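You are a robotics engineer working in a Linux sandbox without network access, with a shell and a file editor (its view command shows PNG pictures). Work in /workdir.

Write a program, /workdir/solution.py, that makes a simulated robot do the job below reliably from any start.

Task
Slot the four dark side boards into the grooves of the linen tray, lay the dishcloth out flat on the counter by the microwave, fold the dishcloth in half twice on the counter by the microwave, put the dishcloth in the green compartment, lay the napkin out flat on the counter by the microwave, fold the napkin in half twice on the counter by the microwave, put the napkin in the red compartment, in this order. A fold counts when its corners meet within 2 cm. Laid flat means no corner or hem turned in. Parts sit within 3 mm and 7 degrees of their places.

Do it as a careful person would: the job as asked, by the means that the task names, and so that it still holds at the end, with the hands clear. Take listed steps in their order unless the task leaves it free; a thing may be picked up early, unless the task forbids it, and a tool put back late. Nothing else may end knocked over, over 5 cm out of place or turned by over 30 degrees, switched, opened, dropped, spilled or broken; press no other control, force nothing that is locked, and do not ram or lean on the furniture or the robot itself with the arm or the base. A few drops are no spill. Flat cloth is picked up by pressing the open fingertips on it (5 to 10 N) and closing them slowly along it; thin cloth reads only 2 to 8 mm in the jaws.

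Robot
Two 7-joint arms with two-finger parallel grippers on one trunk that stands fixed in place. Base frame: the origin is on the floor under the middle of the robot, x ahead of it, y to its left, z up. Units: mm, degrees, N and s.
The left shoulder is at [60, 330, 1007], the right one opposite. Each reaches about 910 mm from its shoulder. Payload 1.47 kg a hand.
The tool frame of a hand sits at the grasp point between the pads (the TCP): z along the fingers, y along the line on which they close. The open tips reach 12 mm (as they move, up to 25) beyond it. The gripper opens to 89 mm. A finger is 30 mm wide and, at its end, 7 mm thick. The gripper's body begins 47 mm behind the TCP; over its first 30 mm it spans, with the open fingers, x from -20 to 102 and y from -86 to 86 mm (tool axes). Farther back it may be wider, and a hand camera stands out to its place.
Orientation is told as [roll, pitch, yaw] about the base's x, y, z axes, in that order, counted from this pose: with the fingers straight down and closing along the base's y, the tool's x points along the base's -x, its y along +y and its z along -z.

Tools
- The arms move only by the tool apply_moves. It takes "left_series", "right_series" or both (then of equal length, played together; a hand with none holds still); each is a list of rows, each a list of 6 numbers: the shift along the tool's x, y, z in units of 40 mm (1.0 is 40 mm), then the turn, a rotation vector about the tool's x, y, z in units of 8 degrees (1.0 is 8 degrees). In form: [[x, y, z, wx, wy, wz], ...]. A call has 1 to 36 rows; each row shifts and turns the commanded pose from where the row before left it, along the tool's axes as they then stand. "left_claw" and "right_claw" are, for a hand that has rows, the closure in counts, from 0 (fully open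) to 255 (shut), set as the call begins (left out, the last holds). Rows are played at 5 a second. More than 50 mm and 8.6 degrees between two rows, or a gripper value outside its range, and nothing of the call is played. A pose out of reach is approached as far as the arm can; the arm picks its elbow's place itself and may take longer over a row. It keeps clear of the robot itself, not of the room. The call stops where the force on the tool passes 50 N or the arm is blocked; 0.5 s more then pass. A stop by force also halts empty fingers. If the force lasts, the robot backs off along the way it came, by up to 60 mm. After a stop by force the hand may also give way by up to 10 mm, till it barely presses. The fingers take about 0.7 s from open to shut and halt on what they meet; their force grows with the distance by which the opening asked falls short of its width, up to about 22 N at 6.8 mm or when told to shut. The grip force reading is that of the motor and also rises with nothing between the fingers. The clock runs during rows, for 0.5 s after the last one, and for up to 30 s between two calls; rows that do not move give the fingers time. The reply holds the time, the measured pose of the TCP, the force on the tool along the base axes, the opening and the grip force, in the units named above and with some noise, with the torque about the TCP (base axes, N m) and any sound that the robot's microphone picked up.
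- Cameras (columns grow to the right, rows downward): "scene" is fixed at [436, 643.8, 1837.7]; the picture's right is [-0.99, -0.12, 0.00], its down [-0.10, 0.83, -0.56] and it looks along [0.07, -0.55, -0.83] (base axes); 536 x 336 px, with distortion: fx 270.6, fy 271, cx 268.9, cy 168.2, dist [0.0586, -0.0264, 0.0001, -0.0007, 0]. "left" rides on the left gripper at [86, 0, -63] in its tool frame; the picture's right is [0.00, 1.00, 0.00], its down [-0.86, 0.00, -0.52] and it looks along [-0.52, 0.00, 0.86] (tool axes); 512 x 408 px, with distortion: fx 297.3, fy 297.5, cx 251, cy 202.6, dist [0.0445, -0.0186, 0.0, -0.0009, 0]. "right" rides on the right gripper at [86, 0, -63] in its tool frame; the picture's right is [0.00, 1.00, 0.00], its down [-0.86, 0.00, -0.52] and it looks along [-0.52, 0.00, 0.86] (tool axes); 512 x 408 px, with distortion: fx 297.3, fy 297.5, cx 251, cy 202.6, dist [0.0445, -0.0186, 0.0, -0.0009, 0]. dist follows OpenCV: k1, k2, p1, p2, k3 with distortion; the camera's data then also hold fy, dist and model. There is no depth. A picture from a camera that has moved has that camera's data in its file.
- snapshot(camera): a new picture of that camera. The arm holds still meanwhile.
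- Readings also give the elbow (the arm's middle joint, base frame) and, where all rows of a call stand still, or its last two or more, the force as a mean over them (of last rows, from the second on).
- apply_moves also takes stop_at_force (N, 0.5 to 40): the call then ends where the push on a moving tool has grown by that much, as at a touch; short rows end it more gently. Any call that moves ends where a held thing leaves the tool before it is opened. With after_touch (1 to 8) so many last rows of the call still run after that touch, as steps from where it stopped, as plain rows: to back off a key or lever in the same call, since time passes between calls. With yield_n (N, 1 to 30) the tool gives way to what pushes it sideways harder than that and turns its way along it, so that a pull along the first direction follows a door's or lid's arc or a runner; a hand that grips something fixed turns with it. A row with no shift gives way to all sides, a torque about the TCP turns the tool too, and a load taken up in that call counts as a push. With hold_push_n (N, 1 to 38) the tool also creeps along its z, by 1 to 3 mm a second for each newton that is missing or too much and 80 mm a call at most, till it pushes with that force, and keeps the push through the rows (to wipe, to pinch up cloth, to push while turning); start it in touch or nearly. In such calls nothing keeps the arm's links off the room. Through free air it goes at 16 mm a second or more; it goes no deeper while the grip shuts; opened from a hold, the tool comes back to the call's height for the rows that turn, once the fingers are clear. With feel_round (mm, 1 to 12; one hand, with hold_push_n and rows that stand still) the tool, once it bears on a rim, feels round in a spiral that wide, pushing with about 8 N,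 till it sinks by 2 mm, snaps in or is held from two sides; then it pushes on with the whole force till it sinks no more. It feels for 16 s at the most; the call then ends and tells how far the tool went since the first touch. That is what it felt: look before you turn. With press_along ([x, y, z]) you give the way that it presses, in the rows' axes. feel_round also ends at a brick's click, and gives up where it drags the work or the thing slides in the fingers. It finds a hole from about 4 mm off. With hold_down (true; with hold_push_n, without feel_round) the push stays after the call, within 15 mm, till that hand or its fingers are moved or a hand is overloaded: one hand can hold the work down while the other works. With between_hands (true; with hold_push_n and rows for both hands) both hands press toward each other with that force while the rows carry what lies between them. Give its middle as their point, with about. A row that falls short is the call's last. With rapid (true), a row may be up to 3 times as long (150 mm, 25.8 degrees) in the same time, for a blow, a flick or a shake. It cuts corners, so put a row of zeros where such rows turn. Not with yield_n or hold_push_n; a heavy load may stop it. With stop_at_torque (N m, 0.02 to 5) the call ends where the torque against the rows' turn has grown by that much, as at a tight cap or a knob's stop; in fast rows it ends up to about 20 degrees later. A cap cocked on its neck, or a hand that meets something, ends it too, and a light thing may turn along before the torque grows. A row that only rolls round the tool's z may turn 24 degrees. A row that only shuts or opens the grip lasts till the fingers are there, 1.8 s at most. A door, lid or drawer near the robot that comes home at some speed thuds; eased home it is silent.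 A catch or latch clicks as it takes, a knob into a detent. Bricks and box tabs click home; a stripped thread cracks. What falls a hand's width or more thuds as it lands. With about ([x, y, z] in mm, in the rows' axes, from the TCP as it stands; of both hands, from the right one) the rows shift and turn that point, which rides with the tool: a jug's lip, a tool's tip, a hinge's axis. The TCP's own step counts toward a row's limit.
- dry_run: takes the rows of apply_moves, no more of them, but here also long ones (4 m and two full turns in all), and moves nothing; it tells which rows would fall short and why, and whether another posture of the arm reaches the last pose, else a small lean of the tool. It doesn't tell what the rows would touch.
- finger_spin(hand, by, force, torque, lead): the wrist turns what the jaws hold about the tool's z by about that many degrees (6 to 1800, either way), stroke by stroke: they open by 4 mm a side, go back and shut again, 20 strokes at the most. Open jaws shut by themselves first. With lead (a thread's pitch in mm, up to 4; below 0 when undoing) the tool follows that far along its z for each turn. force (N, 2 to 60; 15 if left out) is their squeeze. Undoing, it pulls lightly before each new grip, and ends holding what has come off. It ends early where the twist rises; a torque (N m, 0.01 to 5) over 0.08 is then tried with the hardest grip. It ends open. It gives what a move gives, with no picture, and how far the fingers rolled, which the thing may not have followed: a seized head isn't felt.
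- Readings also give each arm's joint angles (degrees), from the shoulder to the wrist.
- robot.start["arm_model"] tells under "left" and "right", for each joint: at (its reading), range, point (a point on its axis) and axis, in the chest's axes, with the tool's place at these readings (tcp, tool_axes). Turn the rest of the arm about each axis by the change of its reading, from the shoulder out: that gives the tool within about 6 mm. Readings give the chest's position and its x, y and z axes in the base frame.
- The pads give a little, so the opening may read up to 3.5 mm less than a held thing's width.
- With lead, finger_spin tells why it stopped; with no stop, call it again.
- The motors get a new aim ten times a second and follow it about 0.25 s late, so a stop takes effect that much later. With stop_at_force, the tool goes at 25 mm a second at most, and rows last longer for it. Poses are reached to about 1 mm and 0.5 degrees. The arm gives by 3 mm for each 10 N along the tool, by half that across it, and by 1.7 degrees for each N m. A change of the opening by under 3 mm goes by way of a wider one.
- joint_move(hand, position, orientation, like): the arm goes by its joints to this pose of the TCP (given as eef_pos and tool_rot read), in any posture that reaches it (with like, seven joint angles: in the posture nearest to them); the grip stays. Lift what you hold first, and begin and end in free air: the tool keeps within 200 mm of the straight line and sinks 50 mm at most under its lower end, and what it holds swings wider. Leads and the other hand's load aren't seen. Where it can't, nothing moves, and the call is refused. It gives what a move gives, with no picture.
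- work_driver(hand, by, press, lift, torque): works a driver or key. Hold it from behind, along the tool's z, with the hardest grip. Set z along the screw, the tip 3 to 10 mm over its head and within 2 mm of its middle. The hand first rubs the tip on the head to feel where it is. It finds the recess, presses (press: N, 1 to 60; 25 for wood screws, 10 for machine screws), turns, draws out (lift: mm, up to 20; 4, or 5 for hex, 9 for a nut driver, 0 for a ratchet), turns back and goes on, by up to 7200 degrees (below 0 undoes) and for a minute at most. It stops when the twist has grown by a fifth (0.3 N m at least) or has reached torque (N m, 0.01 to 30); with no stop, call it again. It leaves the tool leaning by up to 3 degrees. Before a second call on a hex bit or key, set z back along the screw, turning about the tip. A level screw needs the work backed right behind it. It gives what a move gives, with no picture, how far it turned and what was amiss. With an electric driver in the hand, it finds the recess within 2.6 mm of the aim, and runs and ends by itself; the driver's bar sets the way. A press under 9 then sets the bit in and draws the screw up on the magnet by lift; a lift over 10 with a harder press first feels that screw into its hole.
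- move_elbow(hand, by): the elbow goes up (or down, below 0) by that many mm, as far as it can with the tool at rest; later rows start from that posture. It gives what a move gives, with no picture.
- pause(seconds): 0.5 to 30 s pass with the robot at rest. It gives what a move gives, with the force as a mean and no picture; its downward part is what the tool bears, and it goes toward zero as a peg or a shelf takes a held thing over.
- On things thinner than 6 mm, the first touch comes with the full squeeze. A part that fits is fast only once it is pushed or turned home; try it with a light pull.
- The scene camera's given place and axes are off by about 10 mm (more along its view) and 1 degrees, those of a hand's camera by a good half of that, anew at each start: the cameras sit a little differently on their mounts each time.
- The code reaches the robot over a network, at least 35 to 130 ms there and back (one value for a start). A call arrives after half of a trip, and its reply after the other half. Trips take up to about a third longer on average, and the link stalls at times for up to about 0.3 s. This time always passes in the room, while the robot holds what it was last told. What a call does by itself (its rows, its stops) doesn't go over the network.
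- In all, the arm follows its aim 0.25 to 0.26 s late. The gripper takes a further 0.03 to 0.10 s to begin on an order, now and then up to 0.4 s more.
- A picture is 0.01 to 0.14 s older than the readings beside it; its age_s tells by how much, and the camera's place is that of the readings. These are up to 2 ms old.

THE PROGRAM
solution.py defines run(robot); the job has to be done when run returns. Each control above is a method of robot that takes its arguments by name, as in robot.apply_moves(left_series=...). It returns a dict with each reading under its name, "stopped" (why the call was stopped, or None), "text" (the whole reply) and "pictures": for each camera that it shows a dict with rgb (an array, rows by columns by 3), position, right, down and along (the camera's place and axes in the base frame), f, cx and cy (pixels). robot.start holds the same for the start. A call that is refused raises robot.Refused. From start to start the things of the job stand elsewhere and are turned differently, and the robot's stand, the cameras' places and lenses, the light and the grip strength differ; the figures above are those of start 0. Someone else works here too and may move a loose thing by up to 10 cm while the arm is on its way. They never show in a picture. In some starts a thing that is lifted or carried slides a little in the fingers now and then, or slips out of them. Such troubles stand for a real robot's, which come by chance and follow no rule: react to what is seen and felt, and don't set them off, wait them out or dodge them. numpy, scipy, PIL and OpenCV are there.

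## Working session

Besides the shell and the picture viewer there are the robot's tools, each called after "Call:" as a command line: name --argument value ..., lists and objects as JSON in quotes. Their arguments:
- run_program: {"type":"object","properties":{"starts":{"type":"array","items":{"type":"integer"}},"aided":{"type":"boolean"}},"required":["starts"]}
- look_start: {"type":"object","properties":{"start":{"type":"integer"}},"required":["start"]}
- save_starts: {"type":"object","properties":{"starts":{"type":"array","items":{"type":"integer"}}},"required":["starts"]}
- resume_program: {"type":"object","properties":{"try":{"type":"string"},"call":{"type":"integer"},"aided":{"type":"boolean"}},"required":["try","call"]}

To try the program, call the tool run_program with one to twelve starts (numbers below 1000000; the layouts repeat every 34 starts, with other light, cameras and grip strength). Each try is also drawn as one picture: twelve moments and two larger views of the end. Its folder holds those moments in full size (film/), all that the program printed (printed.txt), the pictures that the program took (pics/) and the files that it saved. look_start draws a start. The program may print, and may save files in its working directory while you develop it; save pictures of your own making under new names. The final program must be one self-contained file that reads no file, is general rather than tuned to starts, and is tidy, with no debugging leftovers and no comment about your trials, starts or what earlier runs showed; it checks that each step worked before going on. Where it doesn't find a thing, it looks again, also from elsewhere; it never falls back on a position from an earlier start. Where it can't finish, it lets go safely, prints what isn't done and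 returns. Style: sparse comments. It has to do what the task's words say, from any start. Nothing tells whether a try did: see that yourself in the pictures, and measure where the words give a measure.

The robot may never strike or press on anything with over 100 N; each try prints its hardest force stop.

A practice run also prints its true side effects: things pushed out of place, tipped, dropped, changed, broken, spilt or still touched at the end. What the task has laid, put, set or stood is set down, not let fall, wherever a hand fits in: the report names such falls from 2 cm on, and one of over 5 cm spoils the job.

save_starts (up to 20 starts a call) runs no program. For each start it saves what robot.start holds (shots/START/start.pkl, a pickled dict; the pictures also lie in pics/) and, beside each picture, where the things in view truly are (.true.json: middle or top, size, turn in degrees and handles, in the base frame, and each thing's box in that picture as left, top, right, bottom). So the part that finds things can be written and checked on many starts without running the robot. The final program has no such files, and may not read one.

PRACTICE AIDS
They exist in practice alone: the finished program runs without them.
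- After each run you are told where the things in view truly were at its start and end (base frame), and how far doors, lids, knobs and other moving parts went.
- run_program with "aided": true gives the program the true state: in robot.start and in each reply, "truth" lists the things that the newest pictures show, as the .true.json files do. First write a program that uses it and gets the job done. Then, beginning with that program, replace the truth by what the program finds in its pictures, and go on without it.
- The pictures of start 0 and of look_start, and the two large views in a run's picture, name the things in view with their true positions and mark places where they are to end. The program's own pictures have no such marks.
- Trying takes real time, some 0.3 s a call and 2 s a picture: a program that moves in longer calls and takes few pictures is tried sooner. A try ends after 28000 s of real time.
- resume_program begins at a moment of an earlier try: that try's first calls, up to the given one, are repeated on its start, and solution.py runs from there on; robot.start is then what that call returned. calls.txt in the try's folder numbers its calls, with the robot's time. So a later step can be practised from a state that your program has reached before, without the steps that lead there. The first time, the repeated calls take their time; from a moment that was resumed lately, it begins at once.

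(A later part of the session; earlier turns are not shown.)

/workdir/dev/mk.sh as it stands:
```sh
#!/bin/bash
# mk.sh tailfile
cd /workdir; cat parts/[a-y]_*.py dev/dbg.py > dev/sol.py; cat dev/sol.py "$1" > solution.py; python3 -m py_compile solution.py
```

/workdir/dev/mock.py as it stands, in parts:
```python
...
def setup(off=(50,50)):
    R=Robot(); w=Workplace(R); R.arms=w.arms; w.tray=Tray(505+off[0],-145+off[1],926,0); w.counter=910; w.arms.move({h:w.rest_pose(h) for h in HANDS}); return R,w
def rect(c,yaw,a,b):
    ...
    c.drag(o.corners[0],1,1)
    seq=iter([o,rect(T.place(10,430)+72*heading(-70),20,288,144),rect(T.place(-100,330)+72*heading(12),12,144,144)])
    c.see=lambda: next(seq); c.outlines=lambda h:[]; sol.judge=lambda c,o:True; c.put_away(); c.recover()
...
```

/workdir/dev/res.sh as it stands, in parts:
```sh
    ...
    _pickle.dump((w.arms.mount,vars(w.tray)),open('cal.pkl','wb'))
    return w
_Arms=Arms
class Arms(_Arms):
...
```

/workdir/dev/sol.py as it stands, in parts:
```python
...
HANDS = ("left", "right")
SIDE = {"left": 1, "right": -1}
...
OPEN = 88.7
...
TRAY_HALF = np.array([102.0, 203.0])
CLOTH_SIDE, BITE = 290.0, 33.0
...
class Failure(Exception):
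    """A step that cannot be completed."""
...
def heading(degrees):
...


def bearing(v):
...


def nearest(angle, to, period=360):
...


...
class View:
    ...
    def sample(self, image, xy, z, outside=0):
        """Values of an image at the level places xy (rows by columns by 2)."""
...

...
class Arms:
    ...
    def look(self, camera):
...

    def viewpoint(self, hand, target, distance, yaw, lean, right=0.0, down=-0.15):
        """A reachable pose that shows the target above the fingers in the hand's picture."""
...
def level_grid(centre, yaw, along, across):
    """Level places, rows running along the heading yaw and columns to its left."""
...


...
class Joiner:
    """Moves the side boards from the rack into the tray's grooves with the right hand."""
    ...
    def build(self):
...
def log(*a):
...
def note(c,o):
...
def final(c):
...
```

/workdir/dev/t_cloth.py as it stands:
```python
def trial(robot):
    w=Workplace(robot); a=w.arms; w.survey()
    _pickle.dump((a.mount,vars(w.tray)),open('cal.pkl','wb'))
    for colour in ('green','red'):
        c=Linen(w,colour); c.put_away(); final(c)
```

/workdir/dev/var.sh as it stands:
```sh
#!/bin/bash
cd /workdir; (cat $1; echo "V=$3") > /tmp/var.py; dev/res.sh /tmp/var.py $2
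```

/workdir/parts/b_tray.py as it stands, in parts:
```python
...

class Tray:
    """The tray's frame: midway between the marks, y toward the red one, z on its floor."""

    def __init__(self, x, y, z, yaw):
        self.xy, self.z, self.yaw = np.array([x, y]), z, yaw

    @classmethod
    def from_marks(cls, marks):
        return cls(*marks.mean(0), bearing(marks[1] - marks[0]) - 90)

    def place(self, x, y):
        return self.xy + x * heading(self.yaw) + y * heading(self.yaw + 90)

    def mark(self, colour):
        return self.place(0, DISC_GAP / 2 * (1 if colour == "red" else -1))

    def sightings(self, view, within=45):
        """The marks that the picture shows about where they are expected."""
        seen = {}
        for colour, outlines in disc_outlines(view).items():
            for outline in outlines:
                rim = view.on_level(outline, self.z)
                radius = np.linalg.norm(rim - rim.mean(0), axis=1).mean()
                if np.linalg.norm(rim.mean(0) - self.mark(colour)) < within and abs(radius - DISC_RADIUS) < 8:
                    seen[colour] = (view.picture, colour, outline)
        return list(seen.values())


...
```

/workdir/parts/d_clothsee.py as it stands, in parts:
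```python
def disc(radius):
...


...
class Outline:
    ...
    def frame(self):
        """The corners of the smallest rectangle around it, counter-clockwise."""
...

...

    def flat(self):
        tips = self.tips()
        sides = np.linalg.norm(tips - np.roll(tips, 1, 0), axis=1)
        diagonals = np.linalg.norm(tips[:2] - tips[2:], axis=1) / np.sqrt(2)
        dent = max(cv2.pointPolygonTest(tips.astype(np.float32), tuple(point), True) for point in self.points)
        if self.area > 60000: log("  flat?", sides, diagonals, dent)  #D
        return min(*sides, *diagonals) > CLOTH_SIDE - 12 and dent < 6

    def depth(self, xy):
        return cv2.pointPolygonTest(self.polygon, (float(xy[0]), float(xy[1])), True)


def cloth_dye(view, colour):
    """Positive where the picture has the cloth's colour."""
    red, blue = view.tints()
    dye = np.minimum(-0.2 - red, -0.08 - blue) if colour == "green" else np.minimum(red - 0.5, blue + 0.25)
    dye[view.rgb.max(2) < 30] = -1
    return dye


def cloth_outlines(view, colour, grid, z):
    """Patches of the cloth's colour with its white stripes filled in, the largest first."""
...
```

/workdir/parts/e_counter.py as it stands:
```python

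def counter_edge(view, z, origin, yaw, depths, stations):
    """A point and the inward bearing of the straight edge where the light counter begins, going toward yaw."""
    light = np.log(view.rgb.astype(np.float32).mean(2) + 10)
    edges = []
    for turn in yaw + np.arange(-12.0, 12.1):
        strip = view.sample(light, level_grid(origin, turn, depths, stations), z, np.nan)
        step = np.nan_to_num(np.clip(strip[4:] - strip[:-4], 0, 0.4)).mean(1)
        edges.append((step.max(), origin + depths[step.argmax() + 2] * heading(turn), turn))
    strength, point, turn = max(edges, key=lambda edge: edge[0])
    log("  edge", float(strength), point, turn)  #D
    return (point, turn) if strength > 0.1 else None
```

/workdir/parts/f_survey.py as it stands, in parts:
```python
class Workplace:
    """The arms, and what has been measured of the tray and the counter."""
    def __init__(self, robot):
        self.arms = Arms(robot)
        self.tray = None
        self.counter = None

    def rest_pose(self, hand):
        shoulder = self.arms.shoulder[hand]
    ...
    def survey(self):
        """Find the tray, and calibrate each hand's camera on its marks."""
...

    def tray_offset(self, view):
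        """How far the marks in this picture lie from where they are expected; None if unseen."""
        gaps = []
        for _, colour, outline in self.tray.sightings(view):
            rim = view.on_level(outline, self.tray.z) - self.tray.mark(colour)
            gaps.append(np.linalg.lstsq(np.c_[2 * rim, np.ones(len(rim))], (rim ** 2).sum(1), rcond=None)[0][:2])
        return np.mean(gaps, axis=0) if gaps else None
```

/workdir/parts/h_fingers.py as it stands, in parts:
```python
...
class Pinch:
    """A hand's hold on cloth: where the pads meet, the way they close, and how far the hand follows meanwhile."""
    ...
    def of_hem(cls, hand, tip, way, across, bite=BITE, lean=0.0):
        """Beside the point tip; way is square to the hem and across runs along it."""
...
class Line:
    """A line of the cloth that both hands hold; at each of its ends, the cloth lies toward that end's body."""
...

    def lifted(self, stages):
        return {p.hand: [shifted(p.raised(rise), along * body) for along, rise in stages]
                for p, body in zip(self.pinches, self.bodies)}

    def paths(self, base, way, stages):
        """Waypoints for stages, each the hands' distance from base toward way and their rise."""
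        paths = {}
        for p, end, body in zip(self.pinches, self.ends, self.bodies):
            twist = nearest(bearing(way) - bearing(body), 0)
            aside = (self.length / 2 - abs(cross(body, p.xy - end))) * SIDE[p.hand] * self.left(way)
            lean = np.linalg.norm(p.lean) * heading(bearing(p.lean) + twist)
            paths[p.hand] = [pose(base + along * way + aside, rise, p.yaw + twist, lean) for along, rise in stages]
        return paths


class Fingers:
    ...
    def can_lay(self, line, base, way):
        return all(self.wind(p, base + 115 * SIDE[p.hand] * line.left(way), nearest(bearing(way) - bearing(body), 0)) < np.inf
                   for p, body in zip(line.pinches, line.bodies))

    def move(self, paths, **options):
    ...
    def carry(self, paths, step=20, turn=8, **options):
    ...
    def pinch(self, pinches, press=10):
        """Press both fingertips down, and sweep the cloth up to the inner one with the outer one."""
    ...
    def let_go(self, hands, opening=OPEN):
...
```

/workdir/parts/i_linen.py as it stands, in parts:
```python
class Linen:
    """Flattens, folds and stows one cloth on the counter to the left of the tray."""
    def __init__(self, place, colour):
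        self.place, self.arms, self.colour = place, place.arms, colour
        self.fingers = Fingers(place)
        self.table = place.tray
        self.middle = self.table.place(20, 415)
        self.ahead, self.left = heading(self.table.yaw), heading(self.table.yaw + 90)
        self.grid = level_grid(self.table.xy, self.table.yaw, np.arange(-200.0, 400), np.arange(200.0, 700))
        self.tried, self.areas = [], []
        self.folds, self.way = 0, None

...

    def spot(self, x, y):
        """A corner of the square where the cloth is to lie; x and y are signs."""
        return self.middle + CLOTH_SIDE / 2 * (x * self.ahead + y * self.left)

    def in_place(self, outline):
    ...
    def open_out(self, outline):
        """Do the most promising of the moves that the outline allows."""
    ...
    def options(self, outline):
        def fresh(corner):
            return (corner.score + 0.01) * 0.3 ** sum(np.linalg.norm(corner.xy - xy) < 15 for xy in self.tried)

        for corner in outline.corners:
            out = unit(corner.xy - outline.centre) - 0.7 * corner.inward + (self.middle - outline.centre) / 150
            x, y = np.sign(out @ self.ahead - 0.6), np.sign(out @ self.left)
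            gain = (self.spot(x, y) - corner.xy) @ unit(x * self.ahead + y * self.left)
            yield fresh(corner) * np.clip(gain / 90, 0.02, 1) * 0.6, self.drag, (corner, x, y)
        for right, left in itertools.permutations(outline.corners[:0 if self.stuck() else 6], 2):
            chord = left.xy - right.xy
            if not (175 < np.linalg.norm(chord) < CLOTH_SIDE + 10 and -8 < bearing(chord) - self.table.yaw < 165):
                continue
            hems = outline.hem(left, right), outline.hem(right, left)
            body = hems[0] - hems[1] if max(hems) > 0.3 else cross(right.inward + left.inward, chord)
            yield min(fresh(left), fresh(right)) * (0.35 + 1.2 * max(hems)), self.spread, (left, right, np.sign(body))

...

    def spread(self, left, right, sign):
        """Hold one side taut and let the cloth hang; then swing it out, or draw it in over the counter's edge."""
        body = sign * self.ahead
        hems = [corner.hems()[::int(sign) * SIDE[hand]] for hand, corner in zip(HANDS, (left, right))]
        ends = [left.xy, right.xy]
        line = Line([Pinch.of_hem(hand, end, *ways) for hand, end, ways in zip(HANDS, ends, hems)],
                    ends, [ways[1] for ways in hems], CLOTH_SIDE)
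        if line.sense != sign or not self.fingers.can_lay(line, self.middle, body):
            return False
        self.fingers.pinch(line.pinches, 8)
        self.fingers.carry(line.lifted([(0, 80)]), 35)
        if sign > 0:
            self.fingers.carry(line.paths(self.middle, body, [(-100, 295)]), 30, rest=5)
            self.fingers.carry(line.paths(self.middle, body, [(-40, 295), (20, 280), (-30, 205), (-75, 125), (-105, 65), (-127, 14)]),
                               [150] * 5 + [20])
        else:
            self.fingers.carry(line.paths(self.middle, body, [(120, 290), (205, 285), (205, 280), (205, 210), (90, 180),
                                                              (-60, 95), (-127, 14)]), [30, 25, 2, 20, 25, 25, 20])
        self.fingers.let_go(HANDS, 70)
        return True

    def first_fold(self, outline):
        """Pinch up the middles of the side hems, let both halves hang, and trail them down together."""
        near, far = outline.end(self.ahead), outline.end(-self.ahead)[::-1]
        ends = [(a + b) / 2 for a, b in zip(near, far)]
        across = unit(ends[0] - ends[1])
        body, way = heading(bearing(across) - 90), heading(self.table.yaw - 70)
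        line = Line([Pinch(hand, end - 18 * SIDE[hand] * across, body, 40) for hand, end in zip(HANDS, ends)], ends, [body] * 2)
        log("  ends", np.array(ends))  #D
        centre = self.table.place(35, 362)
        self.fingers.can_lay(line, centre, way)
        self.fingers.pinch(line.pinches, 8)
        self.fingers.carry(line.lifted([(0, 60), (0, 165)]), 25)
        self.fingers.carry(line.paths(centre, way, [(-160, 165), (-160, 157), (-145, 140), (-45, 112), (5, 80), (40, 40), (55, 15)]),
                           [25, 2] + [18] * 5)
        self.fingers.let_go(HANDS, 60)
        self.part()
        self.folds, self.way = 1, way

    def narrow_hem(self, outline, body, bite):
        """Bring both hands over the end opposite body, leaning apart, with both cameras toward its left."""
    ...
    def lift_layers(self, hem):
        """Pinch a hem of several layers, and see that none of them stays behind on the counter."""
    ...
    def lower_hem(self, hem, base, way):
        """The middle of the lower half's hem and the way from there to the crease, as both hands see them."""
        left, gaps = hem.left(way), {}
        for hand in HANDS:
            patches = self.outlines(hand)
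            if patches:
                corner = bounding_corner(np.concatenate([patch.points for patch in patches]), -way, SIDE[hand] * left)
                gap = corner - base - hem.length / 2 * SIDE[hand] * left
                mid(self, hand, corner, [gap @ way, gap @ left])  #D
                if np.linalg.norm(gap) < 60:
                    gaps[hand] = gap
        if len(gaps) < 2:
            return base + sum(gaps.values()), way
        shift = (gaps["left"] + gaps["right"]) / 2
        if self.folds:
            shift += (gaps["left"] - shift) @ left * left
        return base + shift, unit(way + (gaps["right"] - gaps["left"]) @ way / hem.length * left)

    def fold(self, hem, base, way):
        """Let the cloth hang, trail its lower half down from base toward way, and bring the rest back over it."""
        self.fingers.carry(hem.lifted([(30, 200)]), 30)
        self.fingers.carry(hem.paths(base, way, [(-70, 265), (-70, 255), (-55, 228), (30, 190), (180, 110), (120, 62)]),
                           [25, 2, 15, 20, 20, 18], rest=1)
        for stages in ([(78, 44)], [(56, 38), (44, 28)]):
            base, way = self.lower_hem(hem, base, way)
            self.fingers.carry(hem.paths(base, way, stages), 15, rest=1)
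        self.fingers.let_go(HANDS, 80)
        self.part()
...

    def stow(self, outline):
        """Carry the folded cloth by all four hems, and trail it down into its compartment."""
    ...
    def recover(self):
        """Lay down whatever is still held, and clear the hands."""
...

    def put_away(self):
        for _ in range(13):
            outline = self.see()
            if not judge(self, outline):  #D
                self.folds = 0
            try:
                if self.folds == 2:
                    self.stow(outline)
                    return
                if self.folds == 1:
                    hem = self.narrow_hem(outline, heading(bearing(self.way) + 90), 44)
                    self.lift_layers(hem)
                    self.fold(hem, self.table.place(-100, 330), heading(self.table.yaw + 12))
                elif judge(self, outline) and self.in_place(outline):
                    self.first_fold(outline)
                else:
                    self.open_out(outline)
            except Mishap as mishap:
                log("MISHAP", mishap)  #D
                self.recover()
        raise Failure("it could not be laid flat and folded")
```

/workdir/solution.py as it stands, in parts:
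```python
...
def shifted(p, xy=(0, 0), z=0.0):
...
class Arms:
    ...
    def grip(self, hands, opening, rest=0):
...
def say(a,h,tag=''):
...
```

```bash
cd /workdir && python3 - <<'E'
import re
def sub(f,a,b,n=1):
    s=open(f).read(); assert a in s,(f,a); open(f,'w').write(s.replace(a,b) if n==0 else s.replace(a,b,n))
open('parts/e_counter.py','w').write('''

def counter_edge(view, z, origin, yaw, depths, stations):
    """A point and the inward bearing of the straight edge where the light counter begins, going toward yaw."""
    light = np.log(view.rgb.astype(np.float32).mean(2) + 10)
    cloth = np.maximum(cloth_dye(view, "green"), cloth_dye(view, "red")) > 0
    light[cv2.dilate(cv2.erode(cloth.astype(np.uint8), disc(1)), disc(6)) > 0] = np.nan
    edges = []
    for turn in yaw + np.arange(-15.0, 15.1):
        strip = view.sample(light, level_grid(origin, turn, depths, stations), z, np.nan)
        step = np.nan_to_num(np.tanh(2 * (strip[4:] - strip[:-4]))).mean(1)
        edges.append((step.max(), origin + depths[step.argmax() + 2] * heading(turn), turn))
    strength, point, turn = max(edges, key=lambda edge: edge[0])
    log("  edge", float(strength), point, turn)  #D
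    return (point, turn) if strength > 0.2 else None
''')
sub('parts/f_survey.py','''        self.counter = None
''','''        self.counter = None
        self.table = None
''')
sub('parts/f_survey.py','''    def tray_offset(''','''    def overlook(self, xy):
        """A picture of the counter around xy, with the right hand out of the way."""
        above = self.arms.viewpoint("left", np.r_[xy, self.counter], 470, 180, (22, 0))
        self.arms.move({"left": above, "right": self.rest_pose("right")}, grip=OPEN, rest=1)
        return self.arms.look("left")

    def find_table(self):
        """The frame of the free counter: on its front edge, midway between the tray and its left edge."""
        tray = self.tray
        for x, y in ((80, 420), (0, 500), (-40, 350)):
            view = self.overlook(tray.place(x, y))
            front = counter_edge(view, self.counter, tray.place(0, y), tray.yaw,
                                 np.arange(-300.0, -20), np.arange(-150.0, 150, 2))
            side = front and counter_edge(view, self.counter, front[0], front[1] - 90,
                                          np.arange(y - 800.0, y - 500), np.arange(60.0, 260, 2))
            if side:
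                left = heading(front[1] + 90)
                width = (side[0] - tray.xy) @ left - TRAY_HALF[1]
                self.table = Frame(*(side[0] - (width / 2 + 9) * left), self.counter, front[1])
                return
        raise Failure("the counter's edges were not found")

    def tray_offset(''')
sub('parts/b_tray.py','''class Tray:
    """The tray's frame: midway between the marks, y toward the red one, z on its floor."""

    def __init__(self, x, y, z, yaw):
        self.xy, self.z, self.yaw = np.array([x, y]), z, yaw

''','''class Frame:
    """A level frame."""

    def __init__(self, x, y, z, yaw):
        self.xy, self.z, self.yaw = np.array([x, y]), z, yaw

    def place(self, x, y):
        return self.xy + x * heading(self.yaw) + y * heading(self.yaw + 90)


class Tray(Frame):
    """The tray's frame: midway between the marks, y toward the red one, z on its floor."""

''')
sub('parts/b_tray.py','''    def place(self, x, y):
        return self.xy + x * heading(self.yaw) + y * heading(self.yaw + 90)

    def mark''','''    def mark''')
f='parts/h_fingers.py'
sub(f,'''    def lifted(self, stages):''','''    def twist(self, body, way):
        """How far a hand turns till its end lies toward way, without the arms crossing."""
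        swing = nearest(bearing(self.left(way)), 90) - nearest(bearing(self.ends[0] - self.ends[1]), 90)
        return nearest(bearing(way) - bearing(body), swing)

    def lifted(self, stages):''')
sub(f,"twist = nearest(bearing(way) - bearing(body), 0)\n            aside","twist = self.twist(body, way)\n            aside")
sub(f,"line.left(way), nearest(bearing(way) - bearing(body), 0))","line.left(way), line.twist(body, way))")
sub(f,'''    def paths(self, base, way, stages):''','''    def swung(self, base, way, rise):
        """Waypoints that turn the line about its middle on the way to base, so that it stays taut."""
        start, end = self.lifted([(0, 80)]), self.paths(base, way, [(0, rise)])
        chords = [(p["left"][0] - p["right"][0])[:2] for p in (start, end)]
        paths = {hand: np.linspace(start[hand][0], end[hand][0], 5) for hand in HANDS}
        turned = heading(np.linspace(*(nearest(bearing(chord), 90) for chord in chords), 5)).T
        bulge = turned * np.linspace(*np.linalg.norm(chords, axis=1), 5)[:, None] - np.linspace(*chords, 5)
        for hand in HANDS:
            paths[hand][:, :2] += SIDE[hand] * bulge / 2
        return paths

    def paths(self, base, way, stages):''')
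f='parts/i_linen.py'
s=open(f).read()
a=s.index('        self.table = place.tray'); b=s.index('    def spot(')
s=s[:a]+'''        self.table = place.table
        self.middle = self.table.place(165, 0)
        self.ahead, self.left = heading(self.table.yaw), heading(self.table.yaw + 90)
        self.grid = level_grid(self.table.xy, self.table.yaw, np.arange(-55.0, 545), np.arange(-215.0, 285))
        self.tried, self.areas = [], []
        self.folds, self.way = 0, None

    def outlines(self, view):
        return cloth_outlines(view, self.colour, self.grid, self.place.counter + 2)

    def see(self):
        for x, y in ((225, 0), (355, 55), (185, -85), (185, 125), (335, -85)):
            outline = next(iter(self.outlines(self.place.overlook(self.table.place(x, y)))), None)
            if outline and outline.whole:
                note(self, outline)  #D
                return outline
        raise Failure("it was not found")

'''+s[b:]
s=s.replace("patches = self.outlines(hand)","patches = self.outlines(self.arms.look(hand))")
s=s.replace("-8 < bearing(chord)","-12 < bearing(chord)")
s=s.replace('''            yield min(fresh(left), fresh(right)) * (0.35 + 1.2 * max(hems)), self.spread''','''            worth = min(fresh(left), fresh(right)) * (0.35 + 1.2 * max(hems)) * (0.7 if body > 0 else 1.2)
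            yield worth, self.spread''')
a=s.index('    def spread('); b=s.index('    def first_fold')
s=s[:a]+'''    def spread(self, left, right, sign):
        """Hold one side taut, and draw the cloth in over the counter's edge; a near side is only turned to the right."""
        way = self.left if sign > 0 else -self.ahead
        hems = [corner.hems()[::int(sign) * SIDE[hand]] for hand, corner in zip(HANDS, (left, right))]
        ends = [left.xy, right.xy]
        line = Line([Pinch.of_hem(hand, end, *ways) for hand, end, ways in zip(HANDS, ends, hems)],
                    ends, [ways[1] for ways in hems], CLOTH_SIDE)
        if line.sense != sign or not self.fingers.can_lay(line, self.middle, way):
            return False
        self.fingers.pinch(line.pinches, 8)
        if sign > 0:
            self.fingers.carry(line.swung(self.middle - 40 * way, way, 130), 30, 12)
            self.fingers.carry(line.paths(self.middle, way, [(-100, 60), (-127, 14)]))
        else:
            self.fingers.carry(line.swung(self.middle + 120 * way, way, 290), 30, 12)
            self.fingers.carry(line.paths(self.middle, way, [(205, 285), (205, 280), (205, 210), (90, 180), (-60, 95), (-127, 14)]),
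                               [25, 2, 20, 25, 25, 20])
        self.fingers.let_go(HANDS, 70)
        return True

'''+s[b:]
s=s.replace("ends = [(a + b) / 2 for a, b in zip(near, far)]","ends = [(a + b) / 2 - 5 * self.ahead for a, b in zip(near, far)]")
s=s.replace("self.table.place(35, 362)","self.table.place(180, -53)")
s=s.replace("self.table.place(-100, 330), heading(self.table.yaw + 12)","self.table.place(45, -85), self.ahead")
s=s.replace('''        self.fingers.carry(hem.lifted([(30, 200)]), 30)
        self.fingers.carry(hem.paths(base, way, [(-70, 265), (-70, 255), (-55, 228), (30, 190), (180, 110), (120, 62)]),
                           [25, 2, 15, 20, 20, 18], rest=1)
''','''        self.fingers.carry(hem.paths(base, way, [(-90, 130), (-150, 215), (-150, 210), (-105, 130), (0, 95), (180, 110), (120, 62)]),
                           [25, 25, 2, 20, 20, 20, 18], rest=1)
''')
a=s.index('    def put_away')
s=s[:a]+'''    def put_away(self):
        for _ in range(11):
            outline = self.see()
            if not outline.folded(self.folds):
                self.folds = 0
            try:
                if self.folds == 2:
                    self.stow(outline)
                    return
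                if self.folds == 1:
                    hem = self.narrow_hem(outline, heading(bearing(self.way) + 90), 44)
                    self.lift_layers(hem)
                    self.fold(hem, self.table.place(45, -85), self.ahead)
                elif outline.flat() and self.in_place(outline):
                    self.first_fold(outline)
                else:
                    self.open_out(outline)
            except Mishap as mishap:
                log("MISHAP", mishap)  #D
                self.recover()
        raise Failure("it could not be laid flat and folded")
'''
open(f,'w').write(s)
f='parts/d_clothsee.py'
s=open(f).read()
a=s.index('    def flat('); b=s.index('    def depth(')
s=s[:a]+'''    def flat(self):
        """Whether it is a full square, with no corner cut off and no hem drawn in."""
        tips = self.tips()
        sides = np.linalg.norm(tips - np.roll(tips, 1, 0), axis=1)
        diagonals = np.linalg.norm(tips[:2] - tips[2:], axis=1) / np.sqrt(2)
        blunt = max(-self.depth(corner) for corner in self.end((1, 0)) + self.end((-1, 0)))
        dent = max(cv2.pointPolygonTest(tips.astype(np.float32), tuple(point), True) for point in self.points)
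        if self.area > 60000: log("  flat?", sides.round(), diagonals.round(), "dent", dent, "blunt", blunt)  #D
        return min(sides) > CLOTH_SIDE - 30 and min(diagonals) > CLOTH_SIDE - 20 and dent < 12 and blunt < 6

    def folded(self, times):
        """Whether it is the rectangle that so many folds leave."""
        sides = np.sort(cv2.minAreaRect(self.polygon)[1])
        if times: log("  folded?", sides.round(), self.area / sides.prod())  #D
        wanted = CLOTH_SIDE / np.array([(1, 1), (2, 1), (2, 2)][times])
        return np.abs(sides - wanted).max() < 25 and self.area > 0.85 * sides.prod()

'''+s[b:]
open(f,'w').write(s)
sub('dev/res.sh',"    return w\n","    w.table=Frame(*w.tray.place(-145,415),w.counter,w.tray.yaw)\n    return w\n")
sub('dev/mock.py',"w.counter=910;","w.counter=910; w.table=Frame(*w.tray.place(-145,415),910,0);")
sub('dev/mock.py',"72*heading(12),12,","72*heading(0),0,")
open('dev/t_cloth.py','w').write('''def trial(robot):
    w=Workplace(robot); a=w.arms; w.survey(); w.find_table()
    _pickle.dump((a.mount,vars(w.tray)),open('cal.pkl','wb'))
    for colour in ('green','red'):
        c=Linen(w,colour); c.put_away(); final(c)
''')
open('dev/t_all.py','w').write('''def trial(robot):
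    w=Workplace(robot); a=w.arms; w.survey()
    _pickle.dump((a.mount,vars(w.tray)),open('cal.pkl','wb'))
    Joiner(w).build(); w.find_table()
    for colour in ('green','red'):
        c=Linen(w,colour); c.put_away(); final(c)
''')
E
dev/mk.sh dev/t_cloth.py; python3 dev/mock.py
```

```text
(0, 0)
  spread [[162.0, 557.0], [-122.0, 557.0]] 1.0 True [ 633.  140. 1060.  -90.   16.   13.]
  spread [[-122.0, 557.0], [-122.0, 273.0]] 1.0 True [ 633.  140. 1060.  -90.   16.   13.]
  spread [[162.0, 273.0], [-122.0, 273.0]] -1.0 True [ 646.  153. 1061. -180.   20.   17.]
  spread [[162.0, 557.0], [162.0, 273.0]] -1.0 True [ 646.  153. 1061. -180.   20.   17.]
(50, 50)
  spread [[162.0, 557.0], [-122.0, 557.0]] 1.0 False 
  spread [[-122.0, 557.0], [-122.0, 273.0]] 1.0 True [ 678.  186. 1060.  -90.   28.   23.]
  spread [[162.0, 273.0], [-122.0, 273.0]] -1.0 True [ 692.  199. 1061. -180.   31.   26.]
  spread [[162.0, 557.0], [162.0, 273.0]] -1.0 False 
(0, 100)
  spread [[162.0, 557.0], [-122.0, 557.0]] 1.0 False 
  spread [[-122.0, 557.0], [-122.0, 273.0]] 1.0 True [ 629.  235. 1061.  -90.   25.   25.]
  spread [[162.0, 273.0], [-122.0, 273.0]] -1.0 True [ 643.  249. 1060. -180.   28.   28.]
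  spread [[162.0, 557.0], [162.0, 273.0]] -1.0 False 
(-50, -50)
  spread [[162.0, 557.0], [-122.0, 557.0]] 1.0 True [ 587.   93. 1058.  -90.    6.    5.]
  spread [[-122.0, 557.0], [-122.0, 273.0]] 1.0 True [ 587.   93. 1058.  -90.    6.    5.]
  spread [[162.0, 273.0], [-122.0, 273.0]] -1.0 True [ 601.  107. 1059. -180.    9.    8.]
  spread [[162.0, 557.0], [162.0, 273.0]] -1.0 True [ 601.  107. 1059. -180.    9.    8.]
(-50, 50)
  spread [[162.0, 557.0], [-122.0, 557.0]] 1.0 True [ 583.  189. 1060.  -90.   15.   15.]
  spread [[-122.0, 557.0], [-122.0, 273.0]] 1.0 True [ 583.  189. 1060.  -90.   15.   15.]
  spread [[162.0, 273.0], [-122.0, 273.0]] -1.0 True [ 597.  203. 1061. -180.   18.   18.]
  spread [[162.0, 557.0], [162.0, 273.0]] -1.0 True [ 597.  203. 1061. -180.   18.   18.]
```

```bash
cd /workdir && cat > dev/t_all.py <<'E'
def trial(robot):
    w=Workplace(robot); a=w.arms; w.survey()
    _pickle.dump((a.mount,vars(w.tray)),open('cal.pkl','wb'))
    try: Joiner(w).build()
    except Failure as f: log('FAIL boards',f); a.grip(['right'],30); a.move({'right':shifted(a.aim['right'],z=80)})
    say(a,'right','BOARDS'); w.find_table()
    for colour in ('green','red'):
        c=Linen(w,colour); c.put_away(); final(c)
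E
dev/mk.sh dev/t_all.py; grep -c . solution.py; ls runs | tail -2; cat dev/lg.sh dev/tiles.py
```

```text
1063
034_start3
035_start3
#!/bin/bash
# lg.sh start [width]
cat $(ls -d /workdir/runs/*_start$1* | grep -E "_start$1(\$|[^0-9])" | tail -1)/log.txt | sed -E 's/ rt [0-9]+ \[[^]]*\]//; s/ q \[.*//; s/  +/ /g' | cut -c1-${2:-150}
import sys,glob,cv2,numpy as np
# tiles.py run starts(comma) [scale] [cols] [first:last]
run=sys.argv[1]; sc=float(sys.argv[3]) if len(sys.argv)>3 else 0.36; cols=int(sys.argv[4]) if len(sys.argv)>4 else 10
lo,hi=(map(int,sys.argv[5].split(':')) if len(sys.argv)>5 else (1,999))
rows=[]
for s in sys.argv[2].split(','):
    ims=[]
    for f in sorted(glob.glob(f'/workdir/runs/{run}_start{s}/tile*.jpg'),key=lambda f:int(f.split('tile')[-1][:-4]))[lo-1:hi]:
        a=cv2.imread(f)[30:570]; a=cv2.resize(a,(int(500*sc),int(540*sc)),interpolation=cv2.INTER_AREA)
        cv2.putText(a,s+'#'+f.split('tile')[-1][:-4],(2,a.shape[0]-4),0,0.4,(0,255,255),1); ims.append(a)
    while len(ims)%cols: ims.append(np.zeros_like(ims[0]))
    rows+=[np.hstack(ims[i:i+cols]) for i in range(0,len(ims),cols)]
cv2.imwrite('/workdir/dev/v.png',np.vstack(rows))
```

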